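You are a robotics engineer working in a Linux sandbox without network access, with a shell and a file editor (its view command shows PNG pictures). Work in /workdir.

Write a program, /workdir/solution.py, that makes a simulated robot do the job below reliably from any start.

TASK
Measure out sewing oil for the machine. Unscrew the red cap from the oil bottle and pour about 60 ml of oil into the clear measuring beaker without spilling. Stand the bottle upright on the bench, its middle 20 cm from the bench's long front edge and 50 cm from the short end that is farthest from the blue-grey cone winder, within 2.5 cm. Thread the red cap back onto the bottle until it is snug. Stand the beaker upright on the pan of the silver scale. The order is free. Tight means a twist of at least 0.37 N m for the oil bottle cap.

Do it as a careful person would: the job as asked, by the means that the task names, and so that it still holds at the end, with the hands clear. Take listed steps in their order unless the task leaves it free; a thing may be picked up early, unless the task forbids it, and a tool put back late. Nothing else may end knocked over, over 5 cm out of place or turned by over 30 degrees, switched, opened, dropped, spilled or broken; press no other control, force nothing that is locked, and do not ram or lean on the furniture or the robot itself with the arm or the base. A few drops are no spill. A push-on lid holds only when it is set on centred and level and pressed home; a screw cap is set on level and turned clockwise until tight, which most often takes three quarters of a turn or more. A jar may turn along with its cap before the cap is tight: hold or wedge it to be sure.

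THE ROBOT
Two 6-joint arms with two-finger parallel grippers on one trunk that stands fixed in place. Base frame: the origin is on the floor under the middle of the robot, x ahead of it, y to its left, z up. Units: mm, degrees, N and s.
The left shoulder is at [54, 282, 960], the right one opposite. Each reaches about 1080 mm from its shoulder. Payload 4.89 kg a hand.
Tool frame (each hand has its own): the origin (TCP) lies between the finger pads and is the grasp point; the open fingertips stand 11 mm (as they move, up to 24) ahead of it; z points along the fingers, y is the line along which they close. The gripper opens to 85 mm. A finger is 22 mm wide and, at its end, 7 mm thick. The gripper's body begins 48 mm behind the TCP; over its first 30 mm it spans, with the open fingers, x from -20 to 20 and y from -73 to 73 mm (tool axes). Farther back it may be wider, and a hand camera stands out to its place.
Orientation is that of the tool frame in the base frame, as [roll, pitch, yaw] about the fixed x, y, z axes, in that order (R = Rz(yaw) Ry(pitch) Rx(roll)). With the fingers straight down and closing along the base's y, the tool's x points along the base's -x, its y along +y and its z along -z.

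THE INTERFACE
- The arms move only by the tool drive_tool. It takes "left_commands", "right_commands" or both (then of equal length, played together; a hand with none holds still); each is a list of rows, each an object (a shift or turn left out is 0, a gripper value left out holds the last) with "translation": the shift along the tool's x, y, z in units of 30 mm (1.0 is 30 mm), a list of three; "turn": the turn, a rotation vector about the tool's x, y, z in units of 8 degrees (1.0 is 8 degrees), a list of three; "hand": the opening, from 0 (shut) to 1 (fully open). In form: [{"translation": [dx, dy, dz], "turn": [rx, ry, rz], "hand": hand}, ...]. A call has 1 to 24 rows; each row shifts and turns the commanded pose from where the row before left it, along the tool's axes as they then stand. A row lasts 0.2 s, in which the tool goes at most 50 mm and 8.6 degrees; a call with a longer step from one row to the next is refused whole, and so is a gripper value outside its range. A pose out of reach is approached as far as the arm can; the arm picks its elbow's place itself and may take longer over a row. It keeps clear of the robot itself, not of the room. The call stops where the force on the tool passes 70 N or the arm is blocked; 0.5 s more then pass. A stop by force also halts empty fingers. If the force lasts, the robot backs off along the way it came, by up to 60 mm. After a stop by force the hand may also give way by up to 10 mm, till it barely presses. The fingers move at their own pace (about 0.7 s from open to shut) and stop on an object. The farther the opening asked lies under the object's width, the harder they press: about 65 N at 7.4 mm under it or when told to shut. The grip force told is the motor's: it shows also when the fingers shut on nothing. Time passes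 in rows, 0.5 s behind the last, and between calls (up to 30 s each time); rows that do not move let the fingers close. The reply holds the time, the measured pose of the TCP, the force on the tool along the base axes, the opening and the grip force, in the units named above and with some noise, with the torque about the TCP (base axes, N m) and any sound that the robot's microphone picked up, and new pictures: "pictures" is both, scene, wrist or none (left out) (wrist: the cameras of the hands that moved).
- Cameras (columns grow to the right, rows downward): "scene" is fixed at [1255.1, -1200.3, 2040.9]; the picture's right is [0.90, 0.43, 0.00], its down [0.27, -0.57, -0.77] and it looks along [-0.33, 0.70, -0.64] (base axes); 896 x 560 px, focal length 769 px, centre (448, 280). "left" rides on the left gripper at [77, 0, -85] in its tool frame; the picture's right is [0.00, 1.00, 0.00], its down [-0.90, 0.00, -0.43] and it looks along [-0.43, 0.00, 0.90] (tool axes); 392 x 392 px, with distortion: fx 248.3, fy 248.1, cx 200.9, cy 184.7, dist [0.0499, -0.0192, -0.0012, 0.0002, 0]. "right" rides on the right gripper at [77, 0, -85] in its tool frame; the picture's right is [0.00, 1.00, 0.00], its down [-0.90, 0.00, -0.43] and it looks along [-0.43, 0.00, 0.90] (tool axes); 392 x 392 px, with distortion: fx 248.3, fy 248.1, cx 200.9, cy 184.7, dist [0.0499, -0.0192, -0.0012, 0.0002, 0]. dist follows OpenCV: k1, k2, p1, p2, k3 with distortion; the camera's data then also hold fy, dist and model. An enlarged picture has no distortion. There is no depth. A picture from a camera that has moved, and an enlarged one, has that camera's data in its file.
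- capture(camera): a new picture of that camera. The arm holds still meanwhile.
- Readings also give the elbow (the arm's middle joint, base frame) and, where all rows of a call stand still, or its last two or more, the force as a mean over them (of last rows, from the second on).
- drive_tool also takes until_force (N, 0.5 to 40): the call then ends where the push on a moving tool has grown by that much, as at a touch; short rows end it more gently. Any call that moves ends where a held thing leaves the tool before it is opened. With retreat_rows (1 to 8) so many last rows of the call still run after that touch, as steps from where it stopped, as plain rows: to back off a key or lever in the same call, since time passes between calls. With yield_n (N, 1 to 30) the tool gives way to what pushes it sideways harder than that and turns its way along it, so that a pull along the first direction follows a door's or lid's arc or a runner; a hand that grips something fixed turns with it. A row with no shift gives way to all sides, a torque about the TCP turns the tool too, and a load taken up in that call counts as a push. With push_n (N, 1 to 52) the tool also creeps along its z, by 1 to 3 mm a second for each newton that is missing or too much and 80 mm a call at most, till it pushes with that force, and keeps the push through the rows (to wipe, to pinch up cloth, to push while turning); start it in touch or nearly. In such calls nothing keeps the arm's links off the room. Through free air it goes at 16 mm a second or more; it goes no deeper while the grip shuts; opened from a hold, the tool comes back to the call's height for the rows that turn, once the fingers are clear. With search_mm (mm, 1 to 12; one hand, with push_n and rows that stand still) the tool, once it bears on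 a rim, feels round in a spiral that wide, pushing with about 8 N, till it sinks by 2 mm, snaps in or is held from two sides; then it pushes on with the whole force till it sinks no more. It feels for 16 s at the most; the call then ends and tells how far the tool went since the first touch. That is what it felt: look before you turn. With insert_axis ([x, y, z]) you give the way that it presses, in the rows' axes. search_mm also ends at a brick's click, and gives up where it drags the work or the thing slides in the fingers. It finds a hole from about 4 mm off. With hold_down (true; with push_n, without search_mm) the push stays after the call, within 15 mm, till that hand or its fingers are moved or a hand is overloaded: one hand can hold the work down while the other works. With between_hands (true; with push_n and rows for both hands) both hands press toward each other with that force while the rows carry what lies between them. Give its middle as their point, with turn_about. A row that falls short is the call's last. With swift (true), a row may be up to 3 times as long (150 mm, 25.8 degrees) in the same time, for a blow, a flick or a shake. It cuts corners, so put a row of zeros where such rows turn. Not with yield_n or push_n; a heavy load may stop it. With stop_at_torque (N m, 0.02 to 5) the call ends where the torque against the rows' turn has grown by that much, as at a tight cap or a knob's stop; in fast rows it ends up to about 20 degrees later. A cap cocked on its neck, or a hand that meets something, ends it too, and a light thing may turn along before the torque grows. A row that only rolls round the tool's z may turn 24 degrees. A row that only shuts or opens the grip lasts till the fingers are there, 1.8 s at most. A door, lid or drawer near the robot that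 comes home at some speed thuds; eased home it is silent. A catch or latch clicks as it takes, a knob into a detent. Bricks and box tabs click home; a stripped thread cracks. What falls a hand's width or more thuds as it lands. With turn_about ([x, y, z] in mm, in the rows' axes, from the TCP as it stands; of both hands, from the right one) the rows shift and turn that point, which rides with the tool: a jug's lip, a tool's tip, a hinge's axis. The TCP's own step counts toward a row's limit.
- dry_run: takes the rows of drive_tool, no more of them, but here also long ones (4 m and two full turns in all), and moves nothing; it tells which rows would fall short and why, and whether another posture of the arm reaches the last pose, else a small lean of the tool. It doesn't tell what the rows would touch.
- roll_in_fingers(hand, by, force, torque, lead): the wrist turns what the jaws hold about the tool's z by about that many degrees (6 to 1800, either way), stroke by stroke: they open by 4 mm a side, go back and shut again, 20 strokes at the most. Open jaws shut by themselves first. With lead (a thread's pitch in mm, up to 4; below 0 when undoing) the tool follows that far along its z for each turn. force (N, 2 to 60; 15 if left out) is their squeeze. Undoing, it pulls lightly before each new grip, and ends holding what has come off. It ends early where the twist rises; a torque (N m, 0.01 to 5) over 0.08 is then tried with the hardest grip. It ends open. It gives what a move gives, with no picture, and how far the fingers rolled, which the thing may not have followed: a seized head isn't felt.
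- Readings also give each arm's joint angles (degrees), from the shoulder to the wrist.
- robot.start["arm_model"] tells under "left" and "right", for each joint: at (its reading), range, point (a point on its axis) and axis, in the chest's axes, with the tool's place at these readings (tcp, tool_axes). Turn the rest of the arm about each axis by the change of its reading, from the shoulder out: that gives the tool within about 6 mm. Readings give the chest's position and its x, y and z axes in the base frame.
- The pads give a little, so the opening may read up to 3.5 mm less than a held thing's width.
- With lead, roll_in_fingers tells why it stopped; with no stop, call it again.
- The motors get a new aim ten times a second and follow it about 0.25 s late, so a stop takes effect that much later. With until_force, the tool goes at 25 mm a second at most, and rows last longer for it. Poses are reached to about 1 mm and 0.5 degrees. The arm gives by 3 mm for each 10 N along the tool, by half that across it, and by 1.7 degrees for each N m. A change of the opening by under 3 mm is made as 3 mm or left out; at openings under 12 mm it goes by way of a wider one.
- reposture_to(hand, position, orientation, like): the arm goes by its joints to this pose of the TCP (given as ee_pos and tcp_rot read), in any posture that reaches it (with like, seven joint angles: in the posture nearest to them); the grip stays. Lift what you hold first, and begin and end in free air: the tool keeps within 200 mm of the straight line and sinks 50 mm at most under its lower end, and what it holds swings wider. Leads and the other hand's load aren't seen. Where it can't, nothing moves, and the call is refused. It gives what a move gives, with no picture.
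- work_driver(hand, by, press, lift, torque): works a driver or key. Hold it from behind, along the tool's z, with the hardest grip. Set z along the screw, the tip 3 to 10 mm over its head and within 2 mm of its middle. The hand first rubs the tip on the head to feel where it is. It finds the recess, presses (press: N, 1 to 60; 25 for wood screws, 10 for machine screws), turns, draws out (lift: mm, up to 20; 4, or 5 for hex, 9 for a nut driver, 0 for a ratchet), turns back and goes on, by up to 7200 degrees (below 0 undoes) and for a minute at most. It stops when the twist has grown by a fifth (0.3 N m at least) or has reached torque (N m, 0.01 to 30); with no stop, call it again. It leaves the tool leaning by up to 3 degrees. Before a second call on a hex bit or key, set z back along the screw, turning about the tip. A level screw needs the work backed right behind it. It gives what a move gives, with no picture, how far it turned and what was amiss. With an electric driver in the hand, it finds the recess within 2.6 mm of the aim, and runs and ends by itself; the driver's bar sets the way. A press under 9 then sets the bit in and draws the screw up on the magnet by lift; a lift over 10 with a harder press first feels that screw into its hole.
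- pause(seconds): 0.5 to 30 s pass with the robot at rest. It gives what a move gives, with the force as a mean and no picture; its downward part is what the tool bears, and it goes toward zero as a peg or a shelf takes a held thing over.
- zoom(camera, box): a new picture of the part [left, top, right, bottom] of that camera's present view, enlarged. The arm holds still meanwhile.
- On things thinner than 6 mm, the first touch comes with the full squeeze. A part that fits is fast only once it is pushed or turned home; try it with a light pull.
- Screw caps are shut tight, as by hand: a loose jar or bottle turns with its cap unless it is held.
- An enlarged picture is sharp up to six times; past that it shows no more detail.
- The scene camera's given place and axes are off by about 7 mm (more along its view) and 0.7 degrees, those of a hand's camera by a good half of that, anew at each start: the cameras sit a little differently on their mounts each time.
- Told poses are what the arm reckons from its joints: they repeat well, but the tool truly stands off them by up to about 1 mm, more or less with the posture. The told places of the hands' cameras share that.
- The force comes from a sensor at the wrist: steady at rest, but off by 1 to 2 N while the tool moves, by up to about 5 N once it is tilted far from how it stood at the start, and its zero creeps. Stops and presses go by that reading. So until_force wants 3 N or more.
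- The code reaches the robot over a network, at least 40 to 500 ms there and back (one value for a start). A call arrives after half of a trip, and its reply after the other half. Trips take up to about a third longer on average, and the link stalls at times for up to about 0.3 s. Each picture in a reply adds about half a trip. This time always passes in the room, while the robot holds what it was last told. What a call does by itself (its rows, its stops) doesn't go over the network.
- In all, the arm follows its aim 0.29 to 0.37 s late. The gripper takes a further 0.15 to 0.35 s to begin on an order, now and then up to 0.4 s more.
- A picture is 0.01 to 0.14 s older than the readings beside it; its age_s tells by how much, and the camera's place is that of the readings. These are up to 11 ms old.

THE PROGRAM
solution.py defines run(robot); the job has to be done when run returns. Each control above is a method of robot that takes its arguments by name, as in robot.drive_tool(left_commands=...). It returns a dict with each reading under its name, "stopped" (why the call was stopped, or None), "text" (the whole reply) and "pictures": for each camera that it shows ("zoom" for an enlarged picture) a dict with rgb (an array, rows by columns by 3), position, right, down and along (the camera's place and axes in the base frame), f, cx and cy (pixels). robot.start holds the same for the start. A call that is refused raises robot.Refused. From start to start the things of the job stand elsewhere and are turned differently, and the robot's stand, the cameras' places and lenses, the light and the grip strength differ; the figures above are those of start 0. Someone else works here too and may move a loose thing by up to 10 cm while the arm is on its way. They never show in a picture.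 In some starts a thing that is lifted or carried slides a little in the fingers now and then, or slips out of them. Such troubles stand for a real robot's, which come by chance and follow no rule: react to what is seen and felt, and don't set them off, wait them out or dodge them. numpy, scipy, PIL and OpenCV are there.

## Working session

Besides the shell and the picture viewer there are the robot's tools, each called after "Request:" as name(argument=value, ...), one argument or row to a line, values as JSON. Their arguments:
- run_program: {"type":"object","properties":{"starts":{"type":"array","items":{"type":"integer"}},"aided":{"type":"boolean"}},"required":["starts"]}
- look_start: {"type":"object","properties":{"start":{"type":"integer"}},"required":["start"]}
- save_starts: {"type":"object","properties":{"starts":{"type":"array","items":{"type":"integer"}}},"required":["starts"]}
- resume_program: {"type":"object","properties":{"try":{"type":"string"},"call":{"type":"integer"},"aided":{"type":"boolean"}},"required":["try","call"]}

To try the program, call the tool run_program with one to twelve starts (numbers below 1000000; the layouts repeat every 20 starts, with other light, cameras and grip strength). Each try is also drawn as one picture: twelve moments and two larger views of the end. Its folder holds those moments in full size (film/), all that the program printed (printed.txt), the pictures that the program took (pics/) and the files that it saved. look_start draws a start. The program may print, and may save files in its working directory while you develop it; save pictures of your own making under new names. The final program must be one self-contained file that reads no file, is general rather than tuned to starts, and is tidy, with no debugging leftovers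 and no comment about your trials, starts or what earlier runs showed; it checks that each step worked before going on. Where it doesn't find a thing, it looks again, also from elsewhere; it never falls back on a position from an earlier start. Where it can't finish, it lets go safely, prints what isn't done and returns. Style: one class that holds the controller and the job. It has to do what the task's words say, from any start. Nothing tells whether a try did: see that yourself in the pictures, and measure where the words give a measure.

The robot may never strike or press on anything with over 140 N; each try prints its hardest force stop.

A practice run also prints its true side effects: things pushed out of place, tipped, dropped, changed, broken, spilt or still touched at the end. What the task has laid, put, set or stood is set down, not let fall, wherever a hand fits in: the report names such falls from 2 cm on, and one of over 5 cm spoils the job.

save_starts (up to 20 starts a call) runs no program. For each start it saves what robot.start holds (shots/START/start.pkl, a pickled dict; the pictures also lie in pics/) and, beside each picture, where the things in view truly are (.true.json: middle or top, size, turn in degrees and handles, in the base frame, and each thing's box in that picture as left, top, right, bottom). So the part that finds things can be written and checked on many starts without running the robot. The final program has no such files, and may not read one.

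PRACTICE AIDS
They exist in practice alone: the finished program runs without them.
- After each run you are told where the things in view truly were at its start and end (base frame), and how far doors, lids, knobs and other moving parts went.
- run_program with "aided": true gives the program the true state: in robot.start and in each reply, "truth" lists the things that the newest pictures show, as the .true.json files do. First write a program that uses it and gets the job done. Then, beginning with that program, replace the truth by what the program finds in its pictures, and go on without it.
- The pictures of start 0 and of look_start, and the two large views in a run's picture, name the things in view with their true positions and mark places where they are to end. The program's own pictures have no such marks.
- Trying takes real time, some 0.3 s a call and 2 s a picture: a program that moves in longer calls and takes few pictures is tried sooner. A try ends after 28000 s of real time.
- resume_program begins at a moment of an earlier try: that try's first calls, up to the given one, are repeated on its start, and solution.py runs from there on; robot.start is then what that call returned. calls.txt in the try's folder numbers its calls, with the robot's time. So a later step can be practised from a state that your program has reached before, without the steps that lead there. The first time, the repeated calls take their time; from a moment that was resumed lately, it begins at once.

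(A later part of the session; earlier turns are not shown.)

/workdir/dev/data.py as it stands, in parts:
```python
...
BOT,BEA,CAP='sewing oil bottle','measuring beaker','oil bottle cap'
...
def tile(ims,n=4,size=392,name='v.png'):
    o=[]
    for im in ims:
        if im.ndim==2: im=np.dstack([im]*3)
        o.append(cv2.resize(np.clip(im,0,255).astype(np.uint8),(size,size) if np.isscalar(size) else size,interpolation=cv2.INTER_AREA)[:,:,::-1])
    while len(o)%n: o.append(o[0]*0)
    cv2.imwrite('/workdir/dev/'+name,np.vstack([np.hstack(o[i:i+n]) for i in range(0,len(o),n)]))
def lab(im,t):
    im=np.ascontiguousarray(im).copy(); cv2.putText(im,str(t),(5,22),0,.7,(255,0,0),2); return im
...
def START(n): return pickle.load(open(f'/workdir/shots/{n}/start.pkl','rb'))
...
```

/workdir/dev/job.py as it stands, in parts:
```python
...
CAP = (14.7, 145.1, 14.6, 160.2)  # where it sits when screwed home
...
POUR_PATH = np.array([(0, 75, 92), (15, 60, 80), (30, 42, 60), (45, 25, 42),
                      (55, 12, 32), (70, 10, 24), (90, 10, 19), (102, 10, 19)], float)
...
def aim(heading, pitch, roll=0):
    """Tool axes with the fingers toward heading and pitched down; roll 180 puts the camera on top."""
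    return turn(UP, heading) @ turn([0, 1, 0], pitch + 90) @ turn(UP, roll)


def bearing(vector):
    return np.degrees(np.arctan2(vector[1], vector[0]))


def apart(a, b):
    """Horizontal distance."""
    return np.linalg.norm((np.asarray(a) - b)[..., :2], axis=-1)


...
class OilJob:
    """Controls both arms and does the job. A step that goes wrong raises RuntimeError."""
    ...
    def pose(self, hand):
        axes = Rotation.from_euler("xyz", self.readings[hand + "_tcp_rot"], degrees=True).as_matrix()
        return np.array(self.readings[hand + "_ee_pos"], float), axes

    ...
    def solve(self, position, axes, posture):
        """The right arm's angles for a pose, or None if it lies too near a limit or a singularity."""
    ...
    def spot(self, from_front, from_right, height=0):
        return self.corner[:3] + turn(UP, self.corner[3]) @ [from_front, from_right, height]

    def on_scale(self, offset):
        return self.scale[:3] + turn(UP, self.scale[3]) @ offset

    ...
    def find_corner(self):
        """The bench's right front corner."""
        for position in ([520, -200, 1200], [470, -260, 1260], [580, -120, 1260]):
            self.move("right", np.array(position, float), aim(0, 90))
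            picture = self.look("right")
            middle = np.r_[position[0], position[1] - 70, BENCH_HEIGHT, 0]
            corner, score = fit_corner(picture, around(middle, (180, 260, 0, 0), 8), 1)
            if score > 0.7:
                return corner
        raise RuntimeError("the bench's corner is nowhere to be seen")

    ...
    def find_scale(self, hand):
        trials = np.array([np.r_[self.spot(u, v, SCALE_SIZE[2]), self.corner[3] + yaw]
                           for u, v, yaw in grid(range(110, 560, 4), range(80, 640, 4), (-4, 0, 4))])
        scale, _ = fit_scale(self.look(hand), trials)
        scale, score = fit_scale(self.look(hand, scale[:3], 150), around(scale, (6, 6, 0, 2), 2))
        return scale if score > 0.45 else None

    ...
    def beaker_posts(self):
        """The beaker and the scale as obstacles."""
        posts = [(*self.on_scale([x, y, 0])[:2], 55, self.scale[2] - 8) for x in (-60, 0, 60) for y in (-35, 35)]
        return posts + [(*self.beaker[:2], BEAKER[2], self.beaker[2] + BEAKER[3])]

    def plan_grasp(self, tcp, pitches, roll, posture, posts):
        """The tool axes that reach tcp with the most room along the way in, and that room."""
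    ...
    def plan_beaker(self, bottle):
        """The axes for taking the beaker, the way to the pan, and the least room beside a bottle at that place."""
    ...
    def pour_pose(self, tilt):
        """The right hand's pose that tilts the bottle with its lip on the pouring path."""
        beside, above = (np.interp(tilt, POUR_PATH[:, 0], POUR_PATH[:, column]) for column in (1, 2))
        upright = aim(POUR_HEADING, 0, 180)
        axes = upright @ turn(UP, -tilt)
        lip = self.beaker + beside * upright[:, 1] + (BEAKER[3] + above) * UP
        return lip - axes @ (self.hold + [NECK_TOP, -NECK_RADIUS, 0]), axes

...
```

```bash
cd /workdir/dev; sed -i 's/            if score > 0.7:\n                return corner/XX/' job.py
python - <<'E'
s=open('job.py').read()
s=s.replace("""            if score > 0.7:
                return corner""","""            if score > 0.86:
                return corner""")
s=s.replace("return scale if score > 0.45 else None","return scale if score > 0.68 else None")
open('job.py','w').write(s)
E
cat > o2.py <<'E'
import json,glob,time,numpy as np, job as J
from data import START,BOT,BEA,CAP
np.set_printoptions(precision=1,sign=' ',linewidth=220,suppress=True)
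class R: pass
for n in range(20):
    r=R(); r.start=START(n); j=J.OilJob(r); T={}
    for f in glob.glob(f'/workdir/shots/{n}/**/*.true.json',recursive=True):
        d=json.load(open(f)); d=d if isinstance(d,list) else d.get('things',d)
        for t in d: T[t['name']]=t
    at=lambda k: np.array(T[k].get('centre',T[k].get('top')),float)
    top=at('work bench top'); j.corner=np.r_[top+[-230,-750,0],0]; j.scale=np.r_[at('bench scale pan')-[18,0,0],0]
    j.goal=j.spot(200,500); j.bottle=at(BOT)*[1,1,0]+[0,0,800]; j.beaker=at(BEA)*[1,1,0]+[0,0,800]
    t0=time.time(); ax,way,room=j.plan_beaker(j.bottle); t1=time.time()-t0
    o=f'{n} top {top[:2]} B {j.bottle[:2]} K {j.beaker[:2]} d {J.apart(j.bottle,j.beaker):.0f} beaker: head {J.bearing(ax[:,2]):.0f} pitch {np.degrees(np.arcsin(-ax[2,2])):.0f} room {room:.0f} ({t1:.1f}s)'
    j.beaker=j.on_scale(J.PAN); j.on_pan=True
    tcp=j.bottle+86*J.UP
    ax,room=j.plan_grasp(tcp,(0,),180,'level',j.beaker_posts())
    q=j.solve(tcp+200*J.UP-200*ax[:,2],J.aim(J.bearing(ax[:,2]),10,180),'level')
    o+=f' | bottle head {J.bearing(ax[:,2]):.0f} room {room:.0f} hi {q is not None}'
    j.hold=np.array([-86.,0,0]); bad=[]
    for t in J.POUR_PATH[:,0]:
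        q=j.solve(*j.pour_pose(t),'level')
        if q is None: bad.append(t)
        else: ql=q
    print(o,bad,ql)
E
python o2.py
```

```text
0 top [ 770.  450.] B [ 828.   97.] K [ 648.  131.] d 183 beaker: head 43 pitch 60 room 37 (0.1s) | bottle head 34 room 138 hi True [] [  -6.1   57.     0.    54.3   21.3  -58.9 -102. ]
1 top [ 770.  500.] B [ 775.  145.] K [ 869.  170.] d 97 beaker: head 86 pitch 50 room -12 (0.3s) | bottle head 38 room 160 hi True [] [  -2.1   57.9    0.    52.6   20.5  -62.9 -102. ]
2 top [ 670.  500.] B [ 655.  162.] K [637. -45.] d 208 beaker: head 33 pitch 60 room 131 (0.1s) | bottle head 44 room 176 hi True [] [  -2.5   44.6    0.    78.5   33.1  -62.5 -102. ]
3 top [ 720.  450.] B [ 803.   59.] K [706. -13.] d 121 beaker: head 32 pitch 60 room 53 (0.1s) | bottle head 33 room 101 hi True [] [  -6.5   49.9    0.    68.2   28.1  -58.5 -102. ]
4 top [ 720.  450.] B [ 778.  126.] K [ 551. -236.] d 427 beaker: head 21 pitch 60 room 232 (0.1s) | bottle head 37 room 154 hi True [] [  -6.5   49.9    0.    68.2   28.2  -58.5 -102. ]
5 top [ 770.  450.] B [ 892.  126.] K [926. -23.] d 153 beaker: head 25 pitch 60 room 59 (0.1s) | bottle head 33 room 129 hi True [] [  -6.    57.     0.    54.3   21.3  -58.9 -102. ]
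6 top [ 770.  450.] B [ 867.   59.] K [ 653. -172.] d 315 beaker: head 23 pitch 60 room 149 (0.1s) | bottle head 31 room 97 hi True [] [  -6.1   57.     0.    54.3   21.3  -58.9 -102. ]
7 top [ 670.  500.] B [ 791.  164.] K [ 516.  130.] d 277 beaker: head 50 pitch 60 room 128 (0.1s) | bottle head 39 room 109 hi True [] [  -2.5   44.5    0.    78.6   33.1  -62.5 -102. ]
8 top [ 770.  450.] B [ 816.   56.] K [ 663.   65.] d 153 beaker: head 39 pitch 60 room 40 (0.1s) | bottle head 32 room 115 hi True [] [  -6.    57.     0.    54.4   21.3  -58.9 -102. ]
9 top [ 770.  450.] B [ 853.  109.] K [639. -49.] d 266 beaker: head 33 pitch 60 room 154 (0.1s) | bottle head 34 room 135 hi True [] [  -6.1   57.     0.    54.3   21.3  -58.9 -102. ]
10 top [ 720.  450.] B [ 766.   66.] K [ 669. -264.] d 344 beaker: head 14 pitch 60 room 186 (0.1s) | bottle head 35 room 121 hi True [] [  -6.5   49.9    0.    68.2   28.1  -58.5 -102. ]
11 top [ 720.  450.] B [ 713.  102.] K [ 827.   53.] d 124 beaker: head 92 pitch 60 room 42 (0.1s) | bottle head 39 room 171 hi True [] [  -6.5   49.9    0.    68.3   28.2  -58.5 -102. ]
12 top [ 720.  400.] B [ 841.   22.] K [ 604. -210.] d 332 beaker: head 21 pitch 60 room 159 (0.1s) | bottle head 30 room 98 hi True [] [ -10.7   49.6    0.    68.8   28.4  -54.3 -102. ]Traceback (most recent call last):
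  File "/workdir/dev/o2.py", line 11, in <module>
    top=at('work bench top'); j.corner=np.r_[top+[-230,-750,0],0]; j.scale=np.r_[at('bench scale pan')-[18,0,0],0]
  File "/workdir/dev/o2.py", line 10, in <lambda>
    at=lambda k: np.array(T[k].get('centre',T[k].get('top')),float)
                          ~^^^
KeyError: 'work bench top'
```

```bash
cd /workdir/dev; python - <<'E'
s=open('o2.py').read()
s=s.replace("for n in range(20)","for n in range(13,20)").replace("top=at('work bench top');","top=at('bench scale pan')+[-208,640,-18];")
open('o2.py','w').write(s)
E
python o2.py
cat > harness.py <<'E'
"""dev only: wraps job.py with logging; the job itself never sees the truth"""
import sys,pickle,time,traceback,copy,numpy as np
import job as J
np.set_printoptions(precision=1,suppress=True,linewidth=200)
BOT,BEA,CAP='sewing oil bottle','measuring beaker','oil bottle cap'
class Spy:
    def __init__(s,robot):
        s.r=robot; s.start=robot.start; s.Refused=robot.Refused; s.truth={}; s.n=0; s.t=0; s.note(robot.start)
    def note(s,r):
        for t in r.get('truth',[]): s.truth[t['name']]=t
        s.t=r.get('time_s',s.t)
        return r
    def __getattr__(s,name):
        f=getattr(s.r,name)
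        def call(**k):
            s.n+=1
            r=s.note(f(**k))
            if r.get('stopped') and 'asked' not in r['stopped']: log('STOPPED',name,r['stopped'][:200])
            for l in r['text'].split('\n'):
                if any(w in l for w in('sound','heard','microphone','short','reach')): log('TEXT',l[:200])
            return r
        return call
    def at(s,n):
        t=s.truth.get(n)
        return None if t is None else np.array(t.get('centre',t.get('top')),float)
def log(*a):
    print(f'[{SPY.n:3d} {SPY.t:5.1f}]',*a,file=LOG)
def run(robot,cls=None):
    global SPY,LOG
    LOG=open('log.txt','w',buffering=1); SPY=Spy(robot); PICS=[]
    J.print=lambda *a:(print(*a),log('PRINT',*a))
    def err(name,place,dz):
        t=SPY.at(name)
        return '' if t is None else f' err[{name[-6:]}] {place[:3]+[0,0,dz]-t}'
    def wrap(name,describe):
        f=getattr(J,name)
        def g(*a,**k):
            t=time.process_time(); out=f(*a,**k); log('   ',name,f'p{len(PICS)-1}',describe(a,out),f'({time.process_time()-t:.1f}s)'); return out
        setattr(J,name,g)
    def red(a,o):
        names='+'.join('cap' if x==J.CAP else 'collar' for x in a[1])
        return f'{names} {o[0]} {o[1]:.2f}'+(err(CAP,o[0],152.6) if names=='cap' else err(BOT,o[0],79))
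    wrap('fit_red',red)
    wrap('fit_beaker',lambda a,o:f'{o[0]} {o[1]:.2f}'+err(BEA,o[0],42.5))
    for n in('fit_scale','fit_corner','fit_mount'): wrap(n,lambda a,o:f'{o[0]} {o[1]:.2f}')
    wrap('read_display',lambda a,o:f'{o} tilt {np.degrees(np.arccos(job.pose("right")[1][2,0])):.1f}')
    wrap('largest_blue_grey',lambda a,o:f'{o}')
    class Job(cls or J.OilJob):
        def look(s,hand,at=None,half=None):
            p=super().look(hand,at,half); q=dict(p); q.update(cam=hand,truth=copy.deepcopy(SPY.truth),call=SPY.n); PICS.append(q); return p
        def attempt(s,step):
            log('STEP',step.__name__); return super().attempt(step)
        def grip(s,hand,opening):
            super().grip(hand,opening); log('   grip',hand,opening,s.readings[hand+'_finger_gap'],s.readings[hand+'_gripper_force'])
        def follow(s,hand,way,**k):
            st=super().follow(hand,way,**k)
            if 'until_force' in k: log('   guarded',hand,st,s.pose(hand)[0],s.readings[hand+'_force'])
            return st
        def roll_left(s,angle,**k):
            st=super().roll_left(angle,**k); log('   roll',angle,k,st,s.readings['left_joint angles'][-1],s.pose('left')[0],s.readings['left_torque'][2]); return st
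        def cap_height(s):
            h=super().cap_height(); log('   cap_height',h,'torque',s.readings['left_torque']); return h
        def feel_hold(s):
            super().feel_hold(); log('   hold',s.hold)
    job=Job(SPY)
    try: job.run()
    except Exception: log(traceback.format_exc()); raise
    finally:
        log('END goal',job.goal,'failures',dict(job.failures))
        pickle.dump(PICS,open('PICS.pkl','wb'))
E
cat > ../solution.py <<'E'
import sys; sys.path.insert(0,'/workdir/dev')
import harness
def run(robot):
    harness.run(robot)
E
```

```text
13 top [ 770.  450.] B [ 786.   82.] K [ 909.   39.] d 130 beaker: head 88 pitch 60 room 43 (0.2s) | bottle head 35 room 147 hi True [] [  -6.    57.     0.    54.3   21.3  -59.  -102. ]
14 top [ 670.  500.] B [ 679.  183.] K [ 734.   65.] d 130 beaker: head 46 pitch 60 room 46 (0.1s) | bottle head 44 room 175 hi True [] [  -2.4   44.5    0.    78.6   33.1  -62.6 -102. ]
15 top [ 720.  400.] B [ 731.   77.] K [838. -14.] d 140 beaker: head 58 pitch 60 room 44 (0.1s) | bottle head 37 room 181 hi True [] [ -10.7   49.6    0.    68.9   28.5  -54.3 -102. ]
16 top [ 670.  450.] B [ 786.   76.] K [ 536. -108.] d 310 beaker: head 33 pitch 60 room 155 (0.1s) | bottle head 34 room 96 hi True [] [  -7.1   43.8    0.    80.    33.8  -57.9 -102. ]
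17 top [ 720.  450.] B [ 705.  102.] K [ 564. -199.] d 332 beaker: head 24 pitch 60 room 203 (0.1s) | bottle head 39 room 175 hi True [] [  -6.5   49.9    0.    68.2   28.2  -58.5 -102. ]
18 top [ 670.  500.] B [ 714.  154.] K [663. -25.] d 186 beaker: head 33 pitch 60 room 117 (0.1s) | bottle head 41 room 140 hi True [] [  -2.4   44.5    0.    78.6   33.1  -62.5 -102. ]
19 top [ 720.  450.] B [ 720.  120.] K [ 600.  172.] d 131 beaker: head 48 pitch 60 room 45 (0.1s) | bottle head 39 room 179 hi True [] [  -6.5   49.9    0.    68.3   28.2  -58.5 -102. ]
```

Request:
run_program(
  starts=[0,3],
  aided=true,
)

```text
start 0: the program ran to its end; ended at 246 s after 239 calls; force stops 0; side effects: none; picture: runs/014_start0/film.png
truly, at the start (base frame, mm): sewing oil bottle middle [828.0, 97.0, 879.0], turned 103.0 degrees; measuring beaker middle [648.0, 131.0, 843.0], turned 72.0 degrees; work bench top top [770.0, 450.0, 800.0], turned -90.0 degrees; bench scale pan top [978.0, -190.0, 818.0], turned -90.0 degrees; oil bottle cap middle [828.0, 97.0, 953.0], turned 103.0 degrees
truly, at the end (base frame, mm): sewing oil bottle middle [729.0, 203.0, 879.0], turned 117.0 degrees; measuring beaker middle [978.0, -185.0, 861.0], turned 42.0 degrees; work bench top top [770.0, 450.0, 800.0], turned -90.0 degrees; bench scale pan top [978.0, -190.0, 818.0], turned -90.0 degrees; oil bottle cap middle [729.0, 203.0, 954.0], turned 165.0 degrees; gauge plunger middle [960.0, 500.0, 983.0], slid to 49.8 (shut 0.0, open 50.0); sponge middle [1060.0, 140.0, 816.0]; print button middle [1123.0, 248.0, 897.0], slid to -0.0 (shut 0.0, open 5.0); thread cone middle [1100.0, 30.0, 884.0], turned 30.0 degrees
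truly, parts that move: bench scale tare button slides from 0 (shut) to 2 (open) mm: -0 at the start, -0 to -0 on the way, -0 at the end; gauge plunger slides from 0 (shut) to 50 (open) mm: 49.8 at the start, 49.8 to 49.8 on the way, 49.8 at the end; print button slides from 0 (shut) to 5 (open) mm: -0 at the start, -0 to -0 on the way, -0 at the end; thickness gauge needle turns from -5 (shut) to 305 (open) degrees: 298.8 at the start, 298.8 to 298.8 on the way, 298.8 at the end; printer lid turns from 0 (shut) to 105 (open) degrees: -0 at the start, -0 to -0 on the way, -0 at the end
pour: no more oil comes
stand_bottle: the bottle doesn't stand where it should
recap: the cap isn't snug
Poured 52 g of oil. Not done: screw the cap on snug.

start 3: the program ran to its end; ended at 199 s after 164 calls; force stops 0; side effects: none; picture: runs/014_start3/film.png
truly, at the start (base frame, mm): sewing oil bottle middle [803.0, 59.0, 879.0], turned 8.0 degrees; measuring beaker middle [706.0, -13.0, 843.0], turned 132.0 degrees; work bench top top [720.0, 450.0, 800.0], turned -90.0 degrees; bench scale pan top [928.0, -190.0, 818.0], turned -90.0 degrees; oil bottle cap middle [803.0, 59.0, 953.0], turned 8.0 degrees
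truly, at the end (base frame, mm): sewing oil bottle middle [693.0, 208.0, 879.0], turned 20.0 degrees; measuring beaker middle [930.0, -184.0, 861.0], turned 112.0 degrees; work bench top top [720.0, 450.0, 800.0], turned -90.0 degrees; bench scale pan top [928.0, -190.0, 818.0], turned -90.0 degrees; gauge plunger middle [910.0, 500.0, 983.0], slid to 49.8 (shut 0.0, open 50.0); thickness gauge needle middle [876.0, 497.0, 935.0], turned to 298.8 degrees (shut -5.0, open 305.0); oil bottle cap middle [853.0, 237.0, 815.0], turned 55.0 degrees; bench scale tare button middle [824.0, -245.0, 819.0], slid to -0.0 (shut 0.0, open 2.0)
truly, parts that move: bench scale tare button slides from 0 (shut) to 2 (open) mm: -0 at the start, -0 to -0 on the way, -0 at the end; gauge plunger slides from 0 (shut) to 50 (open) mm: 49.8 at the start, 49.8 to 49.8 on the way, 49.8 at the end; thickness gauge needle turns from -5 (shut) to 305 (open) degrees: 298.8 at the start, 298.8 to 298.8 on the way, 298.8 at the end; printer lid turns from 0 (shut) to 105 (open) degrees: -0 at the start, -0 to -0 on the way, -0 at the end; print button slides from 0 (shut) to 5 (open) mm: -0 at the start, -0 to -0 on the way, -0 at the end
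place_beaker: the beaker isn't where it was
unscrew: the cap isn't in the left hand
unscrew: the cap isn't in the left hand
unscrew: the cap isn't in the left hand
unscrew: the cap isn't in the left hand
Poured 0 g of oil. Not done: pour 60 ml of oil; screw the cap on snug.
```

```bash
cd /workdir/runs; cat 014_start0/log.txt | cut -c1-190
```

```text
[  0   0.0] STEP survey
[  2   1.1]     fit_corner p0 [ 535.  -298.6  800.     0.6] 0.97 (0.0s)
[  6   5.4]     fit_mount p2 [-6.9  0.1  8.9] 0.68 (0.1s)
[  6   5.4]     fit_mount p2 [1.8 0.8 0.9] 0.82 (0.1s)
[ 12  10.9]     fit_mount p4 [-6.9  0.1  8.9] 0.68 (0.2s)
[ 12  10.9]     fit_mount p4 [1.7 0.7 0.7] 0.80 (0.2s)
[ 14  14.4]     fit_corner p5 [ 539.1 1202.2  800.    -0.3] 0.97 (0.0s)
[ 14  14.4]     largest_blue_grey p5 [956.4 842.3 880. ] (0.0s)
[ 18  20.8]     fit_scale p6 [ 958.8 -184.7  818.     1.1] 0.85 (0.5s)
[ 19  20.8]     fit_scale p7 [ 958.9 -185.7  818.     0.6] 0.96 (0.0s)
[ 19  20.8] STEP find_things
[ 20  20.8]     fit_red p8 cap+collar [829.2  99.4 800. ] 0.51 err[bottle] [1.2 2.4 0. ] (0.4s)
[ 21  20.8]     fit_red p9 cap+collar [829.3  99.5 800. ] 0.55 err[bottle] [1.3 2.5 0. ] (0.0s)
[ 23  20.8]     fit_beaker p11 [650.1 133.8 800. ] 0.72 err[beaker] [ 2.1  2.8 -0.5] (0.0s)
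[ 23  20.8] STEP place_beaker
[ 27  29.8]     fit_beaker p12 [645.3 132.3 800. ] 0.58 err[beaker] [-2.7  1.3 -0.5] (0.0s)
[ 29  31.2]     fit_beaker p13 [646.2 131.1 800. ] 0.64 err[beaker] [-1.8  0.1 -0.5] (0.0s)
[ 31  32.6]     fit_beaker p14 [646.6 131.  800. ] 0.65 err[beaker] [-1.4 -0.  -0.5] (0.0s)
[ 33  34.2]     fit_beaker p15 [648.3 131.2 800. ] 0.51 err[beaker] [ 0.3  0.2 -0.5] (0.0s)
[ 34  35.6]    grip right 63 67.5 24.6
[ 37  43.2]    guarded right True [ 977.2 -184.7  880. ] [-0.9, 0.7, 1.3]
[ 38  44.5]    grip right 85 85.1 0.1
[ 40  46.4]     fit_beaker p16 [ 975.8 -184.8  818. ] 0.68 err[beaker] [-2.2  0.2 -0.5] (0.0s)
[ 40  46.4] STEP take_bottle
[ 44  53.6]     fit_red p17 cap+collar [823.3  92.3 800.8] 0.39 err[bottle] [-4.7 -4.7  0.8] (0.1s)
[ 46  55.9]     fit_red p18 cap+collar [826.7  95.1 799.7] 0.49 err[bottle] [-1.3 -1.9 -0.3] (0.0s)
[ 48  57.3]     fit_red p19 cap+collar [827.5  96.3 800.3] 0.58 err[bottle] [-0.5 -0.7  0.3] (0.1s)
[ 50  58.9]     fit_red p20 cap+collar [826.7  96.7 800.4] 0.55 err[bottle] [-1.3 -0.3  0.4] (0.0s)
[ 51  61.2]    grip right 0 52.4 60.3
[ 51  61.2] STEP stand_bottle
[ 52  61.2]     fit_red p21 cap+collar [828.3  96.9 800.6] 0.48 err[bottle] [-0.7 -0.1  0.6] (0.1s)
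[ 52  61.2]    hold [-85.3   0.4   1.9]
[ 55  64.4]     fit_red p22 cap+collar [731.1 203.9 813.9] 0.49 err[bottle] [ 0.1 -0.1 -0.1] (0.1s)
[ 55  64.4]    hold [-85.2   0.7   2.4]
[ 57  67.2]    guarded right True [728.1 203.2 886. ] [1.6, 0.4, 3.6]
[ 58  67.2]     fit_red p23 cap+collar [729.4 204.3 800.7] 0.45 err[bottle] [0.4 0.3 0.7] (0.1s)
[ 58  67.2]    hold [-85.3   0.4   2. ]
[ 58  67.2] STEP unscrew
[ 59  67.2]     fit_red p24 collar [778.4 235.8 787.3] 0.26 err[bottle] [ 49.4  31.8 -12.7] (0.0s)
[ 59  67.2]     fit_red p24 cap [777.4 234.8 790.7] 0.23 err[le cap] [ 48.4  30.8 -10.7] (0.0s)
[ 59  67.2]    cap_height None torque [0.01, -0.04, 0.0]
[ 59  67.2] STEP pour
[ 60  67.2]     fit_red p25 collar [828.1 292.6 766. ] 0.36 err[bottle] [ 99.1  88.6 -34. ] (0.0s)
[ 60  67.2]     fit_red p25 cap [827.1 291.6 776.2] 0.18 err[le cap] [ 98.1  87.6 -25.2] (0.0s)
[ 60  67.2]    cap_height None torque [0.01, -0.04, 0.0]
[ 62  71.0]     fit_beaker p26 [ 979.1 -186.5  818. ] 0.70 err[beaker] [ 1.1 -1.5 -0.5] (0.0s)
[ 63  71.0]     read_display p27 25 tilt 0.4 (0.0s)
[ 67  79.0]     fit_red p28 collar [1013.9 -266.1  842. ] 0.43 err[bottle] [-2.1 -1.1  6. ] (0.0s)
[ 67  79.0]    hold [-79.8   0.5  -1.6]
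[ 68  79.0]     fit_beaker p29 [ 979.7 -186.4  818. ] 0.67 err[beaker] [ 1.7 -1.4 -0.5] (0.0s)
[ 72  85.7]     read_display p30 25 tilt 70.0 (0.0s)
[ 74  86.7]     read_display p31 25 tilt 72.1 (0.0s)
[ 76  87.7]     read_display p32 25 tilt 73.8 (0.0s)
[ 78  88.6]     read_display p33 25 tilt 75.9 (0.0s)
[ 80  89.6]     read_display p34 25 tilt 77.9 (0.0s)
[ 82  90.6]     read_display p35 25 tilt 80.2 (0.0s)
[ 84  91.6]     read_display p36 25 tilt 81.8 (0.0s)
[ 86  92.6]     read_display p37 25 tilt 84.0 (0.0s)
[ 88  93.5]     read_display p38 25 tilt 86.1 (0.0s)
[ 90  94.5]     read_display p39 25 tilt 88.2 (0.0s)
[ 92  95.5]     read_display p40 25 tilt 89.8 (0.0s)
[ 94  96.5]     read_display p41 25 tilt 92.0 (0.0s)
[ 96  97.5]     read_display p42 25 tilt 94.0 (0.0s)
[ 98  98.5]     read_display p43 25 tilt 96.0 (0.0s)
[100  99.4]     read_display p44 25 tilt 98.1 (0.0s)
[102 100.4]     read_display p45 25 tilt 99.8 (0.0s)
[104 101.4]     read_display p46 25 tilt 102.0 (0.0s)
[107 113.3] PRINT pour: no more oil comes
[107 113.3] STEP clear_hands
[107 113.3] STEP stand_bottle
[108 113.3]     fit_red p47 collar [728.2 203.1 825.7] 0.40 err[bottle] [-1.8 -1.9  5.7] (0.1s)
[108 113.3]    hold [-79.7   0.7  -1.1]
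[110 114.6]     fit_red p48 collar [729.  202.3 825.9] 0.34 err[bottle] [-2.  -1.7  5.9] (0.0s)
[110 114.6]    hold [-79.7   0.7  -0.9]
[113 118.1]    guarded right True [730.2 204.8 886. ] [2.5, 0.2, 4.6]
[114 118.1]     fit_red p49 collar [729.8 204.  806.2] 0.35 err[bottle] [-2.2 -2.   6.2] (0.0s)
[114 118.1]    hold [-79.8   0.7  -0.9]
[114 118.1] PRINT stand_bottle: the bottle doesn't stand where it should
[114 118.1] STEP clear_hands
[114 118.1] STEP stand_bottle
[115 118.1]     fit_red p50 collar [729.9 204.  806.2] 0.38 err[bottle] [-2.1 -2.   6.2] (0.0s)
[115 118.1]    hold [-79.8   0.7  -0.9]
[118 120.5]     fit_red p51 collar [729.3 202.5 813.5] 0.37 err[bottle] [-1.7 -1.5  6.5] (0.1s)
[118 120.5]    hold [-79.7   0.7  -1. ]
[120 122.9]    guarded right True [729.6 204.8 885.8] [2.3, 0.4, 4.2]
[121 122.9]     fit_red p52 collar [729.3 204.1 806. ] 0.37 err[bottle] [-1.7 -1.9  6. ] (0.0s)
[121 122.9]    hold [-79.8   0.7  -0.8]
[121 122.9] STEP pour
[122 122.9]     fit_red p53 collar [729.2 204.  806.1] 0.36 err[bottle] [-1.8 -2.   6.1] (0.0s)
[122 122.9]     fit_red p53 cap [728.2 203.  800.3] 0.46 err[le cap] [-2.8 -2.  -1.1] (0.0s)
[122 122.9]    cap_height -5.7687499999999545 torque [0.08, 0.12, -0.14]
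[122 122.9] STEP unscrew
[123 122.9]     fit_red p54 collar [729.2 204.  806. ] 0.36 err[bottle] [-1.8 -2.   6. ] (0.0s)
[123 122.9]     fit_red p54 cap [728.2 203.  800.3] 0.46 err[le cap] [-2.8 -2.  -1.1] (0.0s)
[123 122.9]    cap_height -5.759374999999977 torque [0.08, 0.12, -0.14]
[124 124.9]    grip left 50 50.4 0.0
[127 129.6]    roll 15 {} False 15.1 [ 729.4  205.1 1004.5] 0.01
[128 129.6]     fit_red p55 cap+collar [731.2 206.  800. ] 0.47 err[bottle] [0.2 1.  0. ] (0.0s)
[129 132.4]    roll -165 {} False -164.8 [ 729.4  204.8 1005. ] 0.0
[130 132.4]     fit_red p56 cap+collar [731.1 206.4 800. ] 0.55 err[bottle] [0.1 1.4 0. ] (0.0s)
[132 135.3]    grip left 0 29.3 64.9
[133 136.8]    roll -150 {'step': 4} False -151.0 [730.9 205.2 971. ] -0.62
[134 138.6]    roll -120 {'step': 6, 'pitch': 3} False -119.2 [730.6 205.5 971.3] -0.02
[135 143.1]    roll 165 {'step': 15, 'pitch': 3} False 165.4 [730.7 205.6 974.2] -0.01
[136 144.8]    guarded left False [731.2 206.  993.1] [-0.2, -0.2, 0.3]
[138 148.5]    roll 0 {} False 0.3 [ 731.   205.9 1069.8] -0.01
[138 148.5] STEP pour
[139 148.5]     fit_red p57 collar [730.5 205.3 800.5] 0.59 err[bottle] [0.5 1.3 0.5] (0.0s)
[139 148.5]     fit_red p57 cap [730.5 206.3 805.4] 0.01 err[le cap] [ -0.5   1.3 -94. ] (0.0s)
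[139 148.5]    cap_height None torque [0.04, -0.07, -0.01]
[141 151.1]     fit_beaker p58 [ 979.1 -186.2  818. ] 0.67 err[beaker] [ 1.1 -1.2 -0.5] (0.0s)
[145 159.1]     fit_red p59 collar [1019.5 -262.6  831. ] 0.66 err[bottle] [ 2.5  1.4 -0. ] (0.1s)
[145 159.1]    hold [-85.3  -0.3   2.1]
[146 159.1]     fit_beaker p60 [ 979.3 -186.   818. ] 0.65 err[beaker] [ 1.3 -1.  -0.5] (0.0s)
[150 165.8]     read_display p61 25 tilt 70.0 (0.0s)
[152 166.8]     read_display p62 25 tilt 72.0 (0.0s)
[154 167.9]     read_display p63 25 tilt 73.9 (0.0s)
[156 168.9]     read_display p64 25 tilt 76.1 (0.0s)
[158 169.9]     read_display p65 25 tilt 78.0 (0.0s)
[160 170.9]     read_display p66 25 tilt 79.9 (0.0s)
[162 171.8]     read_display p67 25 tilt 82.0 (0.0s)
[164 172.8]     read_display p68 25 tilt 84.1 (0.0s)
[166 173.8]     read_display p69 26 tilt 86.1 (0.0s)
[168 174.8]     read_display p70 34 tilt 87.1 (0.0s)
[170 175.7]     read_display p71 40 tilt 87.0 (0.0s)
[172 176.7]     read_display p72 44 tilt 87.0 (0.0s)
[174 177.7]     read_display p73 47 tilt 87.9 (0.0s)
[176 178.7]     read_display p74 52 tilt 88.9 (0.0s)
[178 179.7]     read_display p75 57 tilt 88.8 (0.0s)
[180 180.6]     read_display p76 61 tilt 89.3 (0.0s)
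[182 181.6]     read_display p77 65 tilt 89.2 (0.0s)
[184 182.6]     read_display p78 67 tilt 88.7 (0.0s)
[186 183.6]     read_display p79 69 tilt 89.6 (0.0s)
[188 184.5]     read_display p80 71 tilt 89.6 (0.0s)
[190 185.7]     read_display p81 74 tilt 89.5 (0.0s)
[192 186.7]     read_display p82 75 tilt 89.5 (0.0s)
[194 187.7]     read_display p83 76 tilt 89.5 (0.0s)
[196 188.8]     read_display p84 77 tilt 89.4 (0.0s)
[198 189.8]     read_display p85 78 tilt 89.4 (0.0s)
[201 192.7]     read_display p86 77 tilt 70.1 (0.0s)
[204 203.5] STEP stand_bottle
[205 203.5]     fit_red p87 collar [731.7 205.7 819. ] 0.54 err[bottle] [ 0.7 -0.3  0. ] (0.1s)
[205 203.5]    hold [-85.4   0.7   0.5]
[207 204.8]     fit_red p88 collar [729.9 204.1 819.5] 0.53 err[bottle] [0.9 0.1 0.5] (0.1s)
[207 204.8]    hold [-85.3   0.6   0.3]
[209 207.9]    guarded right True [729.  202.9 885.8] [2.9, 0.9, 4.4]
[210 207.9]     fit_red p89 collar [729.7 203.2 800.5] 0.56 err[bottle] [0.7 0.2 0.5] (0.1s)
[210 207.9]    hold [-85.3   0.5   0.2]
[210 207.9] STEP recap
[213 214.1]    roll 150 {} False 149.7 [ 730.4  203.3 1018.7] 0.02
[214 214.1]     fit_red p90 collar [729.1 203.9 800. ] 0.64 err[bottle] [0.1 0.9 0. ] (0.0s)
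[214 214.1]     fit_red p90 cap [730.8 203.2 848.3] 0.48 err[le cap] [ 0.8  1.2 -0.1] (0.0s)
[216 215.1]     fit_red p91 collar [729.3 203.8 800. ] 0.70 err[bottle] [0.3 0.8 0. ] (0.0s)
[216 215.1]     fit_red p91 cap [729.6 203.7 848.4] 0.52 err[le cap] [ 0.6  0.7 -1. ] (0.0s)
[219 220.0]    guarded left True [729.  203.8 974. ] [0.0, -0.7, 1.1]
[220 221.3]    grip left 42 42.0 0.1
[222 223.0]    roll 160 {} False 159.8 [728.9 203.9 972.9] 0.02
[223 224.5]    grip left 0 29.7 64.3
[224 229.1]    roll -130 {'step': 14, 'push_n': 6, 'stop_at_torque': 0.15} True -94.0 [729.5 202.9 970.2] -0.38
[231 235.6]    grip left 50 49.9 0.1
[233 239.2]    roll 0 {} False -0.2 [ 729.5  203.1 1070.2] 0.01
[234 239.2]     fit_red p92 collar [844.3 287.1 765.8] 0.34 err[bottle] [115.3  84.1 -34.2] (0.1s)
[234 239.2]     fit_red p92 cap [843.3 288.1 776.3] 0.13 err[le cap] [114.3  85.1 -25.1] (0.0s)
[234 239.2]    cap_height None torque [0.05, -0.07, 0.01]
[234 239.2] PRINT recap: the cap isn't snug
[234 239.2] STEP clear_hands
[234 239.2] STEP unscrew
[235 239.2]     fit_red p93 collar [812.  282.6 771.2] 0.32 err[bottle] [ 83.   79.6 -28.8] (0.0s)
[235 239.2]     fit_red p93 cap [811.  283.6 780.2] 0.15 err[le cap] [ 82.   80.6 -21.2] (0.0s)
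[235 239.2]    cap_height None torque [0.05, -0.07, 0.01]
[235 239.2] STEP release_bottle
[236 241.0]    grip right 85 85.1 0.0
[238 243.7]     fit_red p94 collar [732.6 205.6 799.3] 0.38 err[bottle] [ 3.6  2.6 -0.7] (0.0s)
[239 245.9] PRINT Poured 52 g of oil. Not done: screw the cap on snug.
[239 245.9] END goal [729.5 203.6 800. ] failures {'pour': 1, 'stand_bottle': 1, 'recap': 1}
```

```bash
cd /workdir/runs; cat 014_start3/log.txt | cut -c1-190
```

```text
[  0   0.0] STEP survey
[  2   1.3]     fit_corner p0 [ 496.6 -293.4  800.     0.5] 0.97 (0.0s)
[  6   4.5]     fit_mount p2 [ 5.4 -2.5 -4.5] 0.75 (0.1s)
[  6   4.5]     fit_mount p2 [2.3 1.  4.9] 0.69 (0.1s)
[ 12   9.0]     fit_mount p4 [ 5.4 -2.5 -4.5] 0.74 (0.2s)
[ 12   9.0]     fit_mount p4 [2.2 1.  4.9] 0.69 (0.2s)
[ 14  12.5]     fit_corner p5 [ 490.5 1194.8  800.    -0.3] 0.97 (0.0s)
[ 14  12.5]     largest_blue_grey p5 [908.  838.3 880. ] (0.0s)
[ 18  18.1]     fit_scale p6 [ 910.5 -186.1  818.     0.7] 0.84 (0.5s)
[ 19  18.1]     fit_scale p7 [ 910.  -185.6  818.     1.2] 0.94 (0.0s)
[ 19  18.1] STEP find_things
[ 20  18.1]     fit_red p8 cap+collar [804.1  61.  800. ] 0.54 err[bottle] [1.1 2.  0. ] (0.4s)
[ 21  18.1]     fit_red p9 cap+collar [803.9  60.7 800. ] 0.58 err[bottle] [0.9 1.7 0. ] (0.0s)
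[ 23  18.1]     fit_beaker p11 [707.3 -11.7 800. ] 0.80 err[beaker] [ 1.3  1.3 -0.5] (0.0s)
[ 23  18.1] STEP place_beaker
[ 27  26.2]     fit_beaker p12 [706.5 -11.8 800. ] 0.64 err[beaker] [ 0.5  1.2 -0.5] (0.0s)
[ 29  27.6]     fit_beaker p13 [705.6 -11.4 800. ] 0.71 err[beaker] [-0.4  1.6 -0.5] (0.0s)
[ 31  29.0]     fit_beaker p14 [700.  -17.8 800. ] 0.18 err[beaker] [ 41.  -53.8  -0.5] (0.0s)
[ 31  29.0]     fit_beaker p14 [662.4  32.3 800. ] 0.63 err[beaker] [ 3.4 -3.7 -0.5] (0.1s)
[ 32  31.0] PRINT place_beaker: the beaker isn't where it was
[ 32  31.0] STEP clear_hands
[ 33  32.1] STEP place_beaker
[ 36  34.4]     fit_beaker p15 [657.8  37.3 800. ] 0.69 err[beaker] [-1.2  1.3 -0.5] (0.0s)
[ 38  35.7]     fit_beaker p16 [657.8  36.5 800. ] 0.72 err[beaker] [-1.2  0.5 -0.5] (0.0s)
[ 40  37.2]     fit_beaker p17 [657.6  37.2 800. ] 0.66 err[beaker] [-1.4  1.2 -0.5] (0.0s)
[ 42  38.8]     fit_beaker p18 [660.   36.9 800. ] 0.70 err[beaker] [ 1.   0.9 -0.5] (0.0s)
[ 43  40.4]    grip right 63 68.2 24.7
[ 46  46.3]    guarded right True [ 928.4 -184.1  880.3] [-1.4, 0.3, 1.4]
[ 47  47.6]    grip right 85 85.0 0.0
[ 49  49.4]     fit_beaker p19 [ 929.6 -183.1  818. ] 0.73 err[beaker] [-0.4  0.9 -0.5] (0.0s)
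[ 49  49.4] STEP take_bottle
[ 53  56.5]     fit_red p20 cap+collar [799.8  56.5 800.5] 0.40 err[bottle] [-3.2 -2.5  0.5] (0.1s)
[ 55  57.9]     fit_red p21 cap+collar [800.4  57.4 800. ] 0.46 err[bottle] [-2.6 -1.6 -0. ] (0.1s)
[ 57  59.5]     fit_red p22 cap+collar [800.4  57.9 800.9] 0.52 err[bottle] [-2.6 -1.1  0.9] (0.1s)
[ 59  61.1]     fit_red p23 cap+collar [801.1  59.  800.8] 0.65 err[bottle] [-1.9  0.   0.8] (0.1s)
[ 60  63.3]    grip right 0 52.8 58.4
[ 60  63.3] STEP stand_bottle
[ 61  63.3]     fit_red p24 cap+collar [802.6  59.5 800.8] 0.65 err[bottle] [-0.4  0.5  0.8] (0.1s)
[ 61  63.3]    hold [-85.3  -0.2   2.8]
[ 64  66.9]     fit_red p25 cap+collar [693.2 210.5 813.8] 0.62 err[bottle] [-0.8  0.5  0.8] (0.1s)
[ 64  66.9]    hold [-85.2  -0.3   2.4]
[ 66  69.7]    guarded right True [691.3 206.9 886.4] [-0.3, 0.5, 3.2]
[ 67  69.7]     fit_red p26 cap+collar [692.9 208.8 801.3] 0.63 err[bottle] [-1.1  0.8  1.3] (0.1s)
[ 67  69.7]    hold [-85.1  -0.2   2.4]
[ 67  69.7] STEP unscrew
[ 68  69.7]     fit_red p27 collar [691.  207.  807.3] 0.50 err[bottle] [-3.  -1.   7.3] (0.0s)
[ 68  69.7]     fit_red p27 cap [690.  206.  801.7] 0.69 err[le cap] [-4.  -2.   0.3] (0.0s)
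[ 68  69.7]    cap_height -5.5625 torque [0.01, 0.02, 0.0]
[ 69  72.1]    grip left 50 50.4 0.1
[ 72  78.2]    roll 15 {} False 15.1 [ 692.5  207.9 1005.6] 0.01
[ 73  78.2]     fit_red p28 cap+collar [693.3 207.1 800. ] 0.48 err[bottle] [-0.7 -0.9  0. ] (0.0s)
[ 74  81.0]    roll -165 {} False -165.1 [ 692.6  207.9 1006. ] 0.02
[ 75  81.0]     fit_red p29 cap+collar [692.9 207.3 800. ] 0.55 err[bottle] [-1.1 -0.7  0. ] (0.0s)
[ 77  83.9]    grip left 0 29.7 64.4
[ 78  85.4]    roll -150 {'step': 4} False -151.4 [693.  206.7 971.2] -0.5
[ 79  87.2]    roll -120 {'step': 6, 'pitch': 3} False -118.8 [693.2 206.5 971.7] -0.02
[ 80  91.7]    roll 165 {'step': 15, 'pitch': 3} False 165.3 [692.5 207.3 974.3] 0.0
[ 81  93.4]    guarded left False [692.9 207.2 992.8] [0.1, 0.3, -0.1]
[ 83  97.1]    roll 0 {} False -0.2 [ 692.4  207.1 1069.8] 0.01
[ 83  97.1] STEP pour
[ 84  97.1]     fit_red p30 collar [693.1 209.1 800.8] 0.69 err[bottle] [0.1 1.1 0.8] (0.0s)
[ 84  97.1]     fit_red p30 cap [692.1 208.1 795.6] 0.32 err[le cap] [   0.1    0.1 -103.8] (0.0s)
[ 84  97.1]    cap_height -5.2156250000000455 torque [-0.03, 0.03, 0.01]
[ 84  97.1] STEP unscrew
[ 85  97.1]     fit_red p31 collar [693.1 209.2 800.9] 0.67 err[bottle] [0.1 1.2 0.9] (0.0s)
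[ 85  97.1]     fit_red p31 cap [692.1 208.2 795.6] 0.31 err[le cap] [   0.1    0.2 -103.8] (0.0s)
[ 85  97.1]    cap_height -5.2218749999999545 torque [-0.03, 0.03, 0.01]
[ 86  98.6] TEXT heard: thud
[ 86  98.6]    grip left 50 50.4 0.1
[ 89 102.0]    roll 15 {} False 15.1 [ 692.   208.5 1005.7] 0.01
[ 90 102.0]     fit_red p32 cap+collar [690.1 207.1 800. ] 0.40 err[bottle] [-2.9 -0.9  0. ] (0.0s)
[ 91 104.8]    roll -165 {} False -165.0 [ 692.   208.5 1005.7] 0.0
[ 92 104.8]     fit_red p33 cap+collar [692.1 207.4 800. ] 0.48 err[bottle] [-0.9 -0.6  0. ] (0.0s)
[ 94 107.8]    grip left 0 30.4 65.4
[ 95 109.2]    roll -150 {'step': 4} False -150.1 [691.4 207.6 971.5] 0.0
[ 96 111.1]    roll -120 {'step': 6, 'pitch': 3} False -119.8 [691.4 206.9 971.4] -0.02
[ 97 115.5]    roll 165 {'step': 15, 'pitch': 3} False 164.8 [691.9 207.6 972.6] -0.01
[ 98 117.2]    guarded left False [691.3 206.9 992.9] [0.3, 0.3, -0.2]
[100 120.9]    roll 0 {} False 0.0 [ 691.6  207.8 1069.4] -0.01
[100 120.9] STEP pour
[101 120.9]     fit_red p34 collar [693.1 209.1 800.9] 0.71 err[bottle] [0.1 1.1 0.9] (0.0s)
[101 120.9]     fit_red p34 cap [692.1 208.1 795.7] 0.33 err[le cap] [  -3.9    1.1 -109.7] (0.0s)
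[101 120.9]    cap_height -5.21875 torque [-0.01, 0.02, -0.01]
[101 120.9] STEP unscrew
[102 120.9]     fit_red p35 collar [693.1 209.1 800.9] 0.68 err[bottle] [0.1 1.1 0.9] (0.0s)
[102 120.9]     fit_red p35 cap [692.1 208.1 795.7] 0.32 err[le cap] [  -3.9    1.1 -109.7] (0.0s)
[102 120.9]    cap_height -5.203125 torque [-0.01, 0.02, -0.01]
[103 122.7] TEXT heard: thud
[103 122.7]    grip left 50 50.8 0.0
[106 126.1]    roll 15 {} False 14.8 [ 692.5  208.6 1006.3] 0.01
[107 126.1]     fit_red p36 cap+collar [692.8 206.9 800. ] 0.41 err[bottle] [-0.2 -1.1  0. ] (0.0s)
[108 128.7]    roll -165 {} False -165.1 [ 692.7  208.7 1006.5] 0.01
[109 128.7]     fit_red p37 cap+collar [692.3 207.4 800. ] 0.49 err[bottle] [-0.7 -0.6  0. ] (0.0s)
[111 131.6]    grip left 0 22.0 65.2
[111 131.6] PRINT unscrew: the cap isn't in the left hand
[111 131.6] STEP clear_hands
[112 133.1]    grip left 50 50.4 0.0
[113 134.5] STEP unscrew
[114 134.5]     fit_red p38 collar [693.1 209.3 800.9] 0.70 err[bottle] [0.1 1.3 0.9] (0.0s)
[114 134.5]     fit_red p38 cap [692.1 208.3 795.7] 0.33 err[le cap] [-160.9  -28.7  133.3] (0.0s)
[114 134.5]    cap_height -5.1875 torque [0.0, 0.01, 0.0]
[115 135.5]    grip left 50 50.4 0.0
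[116 138.0]    roll 0 {} False 0.2 [ 693.1  206.8 1070.5] -0.01
[119 141.4]    roll 15 {} False 15.0 [ 693.   209.3 1005.7] 0.02
[120 141.4]     fit_red p39 cap+collar [693.  206.9 800. ] 0.40 err[bottle] [ 0.  -1.1  0. ] (0.0s)
[121 144.0]    roll -165 {} False -165.5 [ 692.9  209.  1005.9] -0.01
[122 144.0]     fit_red p40 cap+collar [692.6 207.7 800. ] 0.47 err[bottle] [-0.4 -0.3  0. ] (0.0s)
[124 146.9]    grip left 0 22.0 64.6
[124 146.9] PRINT unscrew: the cap isn't in the left hand
[124 146.9] STEP clear_hands
[125 148.1]    grip left 50 50.4 0.0
[126 149.6] STEP unscrew
[127 149.6]     fit_red p41 collar [693.1 209.3 800.9] 0.67 err[bottle] [0.1 1.3 0.9] (0.0s)
[127 149.6]     fit_red p41 cap [692.1 208.3 795.7] 0.31 err[le cap] [-160.9  -28.7  133.3] (0.0s)
[127 149.6]    cap_height -5.196874999999977 torque [-0.01, -0.01, -0.01]
[128 150.6]    grip left 50 50.4 0.0
[129 153.1]    roll 0 {} False 0.2 [ 693.4  206.9 1070.4] -0.01
[132 156.6]    roll 15 {} False 15.0 [ 692.6  208.7 1006. ] 0.01
[133 156.6]     fit_red p42 cap+collar [692.8 207.2 800. ] 0.42 err[bottle] [-0.2 -0.8  0. ] (0.0s)
[134 159.2]    roll -165 {} False -165.0 [ 692.7  208.7 1006. ] -0.01
[135 159.2]     fit_red p43 cap+collar [692.3 207.7 800. ] 0.48 err[bottle] [-0.7 -0.3  0. ] (0.0s)
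[137 162.7]    grip left 0 22.0 64.7
[137 162.7] PRINT unscrew: the cap isn't in the left hand
[137 162.7] STEP clear_hands
[138 164.2]    grip left 50 50.4 0.1
[139 165.6] STEP unscrew
[140 165.6]     fit_red p44 collar [693.1 209.3 800.9] 0.71 err[bottle] [0.1 1.3 0.9] (0.0s)
[140 165.6]     fit_red p44 cap [692.1 208.3 795.7] 0.33 err[le cap] [-160.9  -28.7  133.3] (0.0s)
[140 165.6]    cap_height -5.196874999999977 torque [-0.01, 0.06, -0.01]
[141 166.6]    grip left 50 50.4 0.0
[142 169.1]    roll 0 {} False -0.2 [ 692.3  207.5 1070. ] -0.02
[145 172.5]    roll 15 {} False 15.2 [ 692.7  208.6 1006.1] 0.02
[146 172.5]     fit_red p45 cap+collar [693.  207.3 800. ] 0.44 err[bottle] [-0.  -0.7  0. ] (0.0s)
[147 175.3]    roll -165 {} False -165.1 [ 692.7  208.7 1006.1] -0.02
[148 175.3]     fit_red p46 cap+collar [692.6 207.8 800. ] 0.50 err[bottle] [-0.4 -0.2  0. ] (0.0s)
[150 178.4]    grip left 0 22.0 64.9
[150 178.4] PRINT unscrew: the cap isn't in the left hand
[150 178.4] STEP clear_hands
[151 180.3]    grip left 50 50.4 0.1
[152 181.7] STEP release_bottle
[153 183.2]    grip right 85 84.7 0.1
[155 185.1]     fit_red p47 cap+collar [691.1 206.7 800.6] 0.21 err[bottle] [-1.9 -1.3  0.6] (0.1s)
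[155 185.1]     fit_red p47 cap+collar [691.1 206.7 800.6] 0.21 err[bottle] [-1.9 -1.3  0.6] (0.2s)
[156 187.5] STEP find_things
[157 189.9]    roll 0 {} False 0.1 [ 692.7  207.7 1070.2] -0.01
[161 198.0]     fit_red p48 cap+collar [784.9 161.1 800. ] 0.21 err[bottle] [ 91.9 -46.9   0. ] (0.4s)
[162 198.0]     fit_red p49 cap+collar [781.4 157.6 800. ] 0.22 err[bottle] [ 88.4 -50.4   0. ] (0.0s)
[163 198.0]     fit_red p50 cap+collar [690.9 207.9 800. ] 0.40 err[bottle] [-2.1 -0.1  0. ] (0.4s)
[164 198.0]     fit_red p51 cap+collar [691.  207.7 800. ] 0.59 err[bottle] [-2.  -0.3  0. ] (0.0s)
[164 198.0] PRINT Poured 0 g of oil. Not done: pour 60 ml of oil; screw the cap on snug.
[164 198.0] END goal [692.1 208.4 800. ] failures {'place_beaker': 1, 'unscrew': 4}
```

```bash
cd /workdir/dev; cat > show.py <<'E'
import sys,pickle,numpy as np,cv2
from data import tile,lab
def load(run): return pickle.load(open(f'/workdir/runs/{run}/PICS.pkl','rb'))
if __name__=='__main__':
    ims=[]
    for a in sys.argv[1:]:
        if a.startswith('@'): D=load(a[1:]); r=a[1:]
        else: ims.append(lab(cv2.resize(D[int(a)]['rgb'],(392,392)),r[-8:]+' '+a))
    tile(ims,4,392)
E
python show.py @014_start0 23 24 57 92 @014_start3 26 27 30 34
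```

```text
(no output)
```

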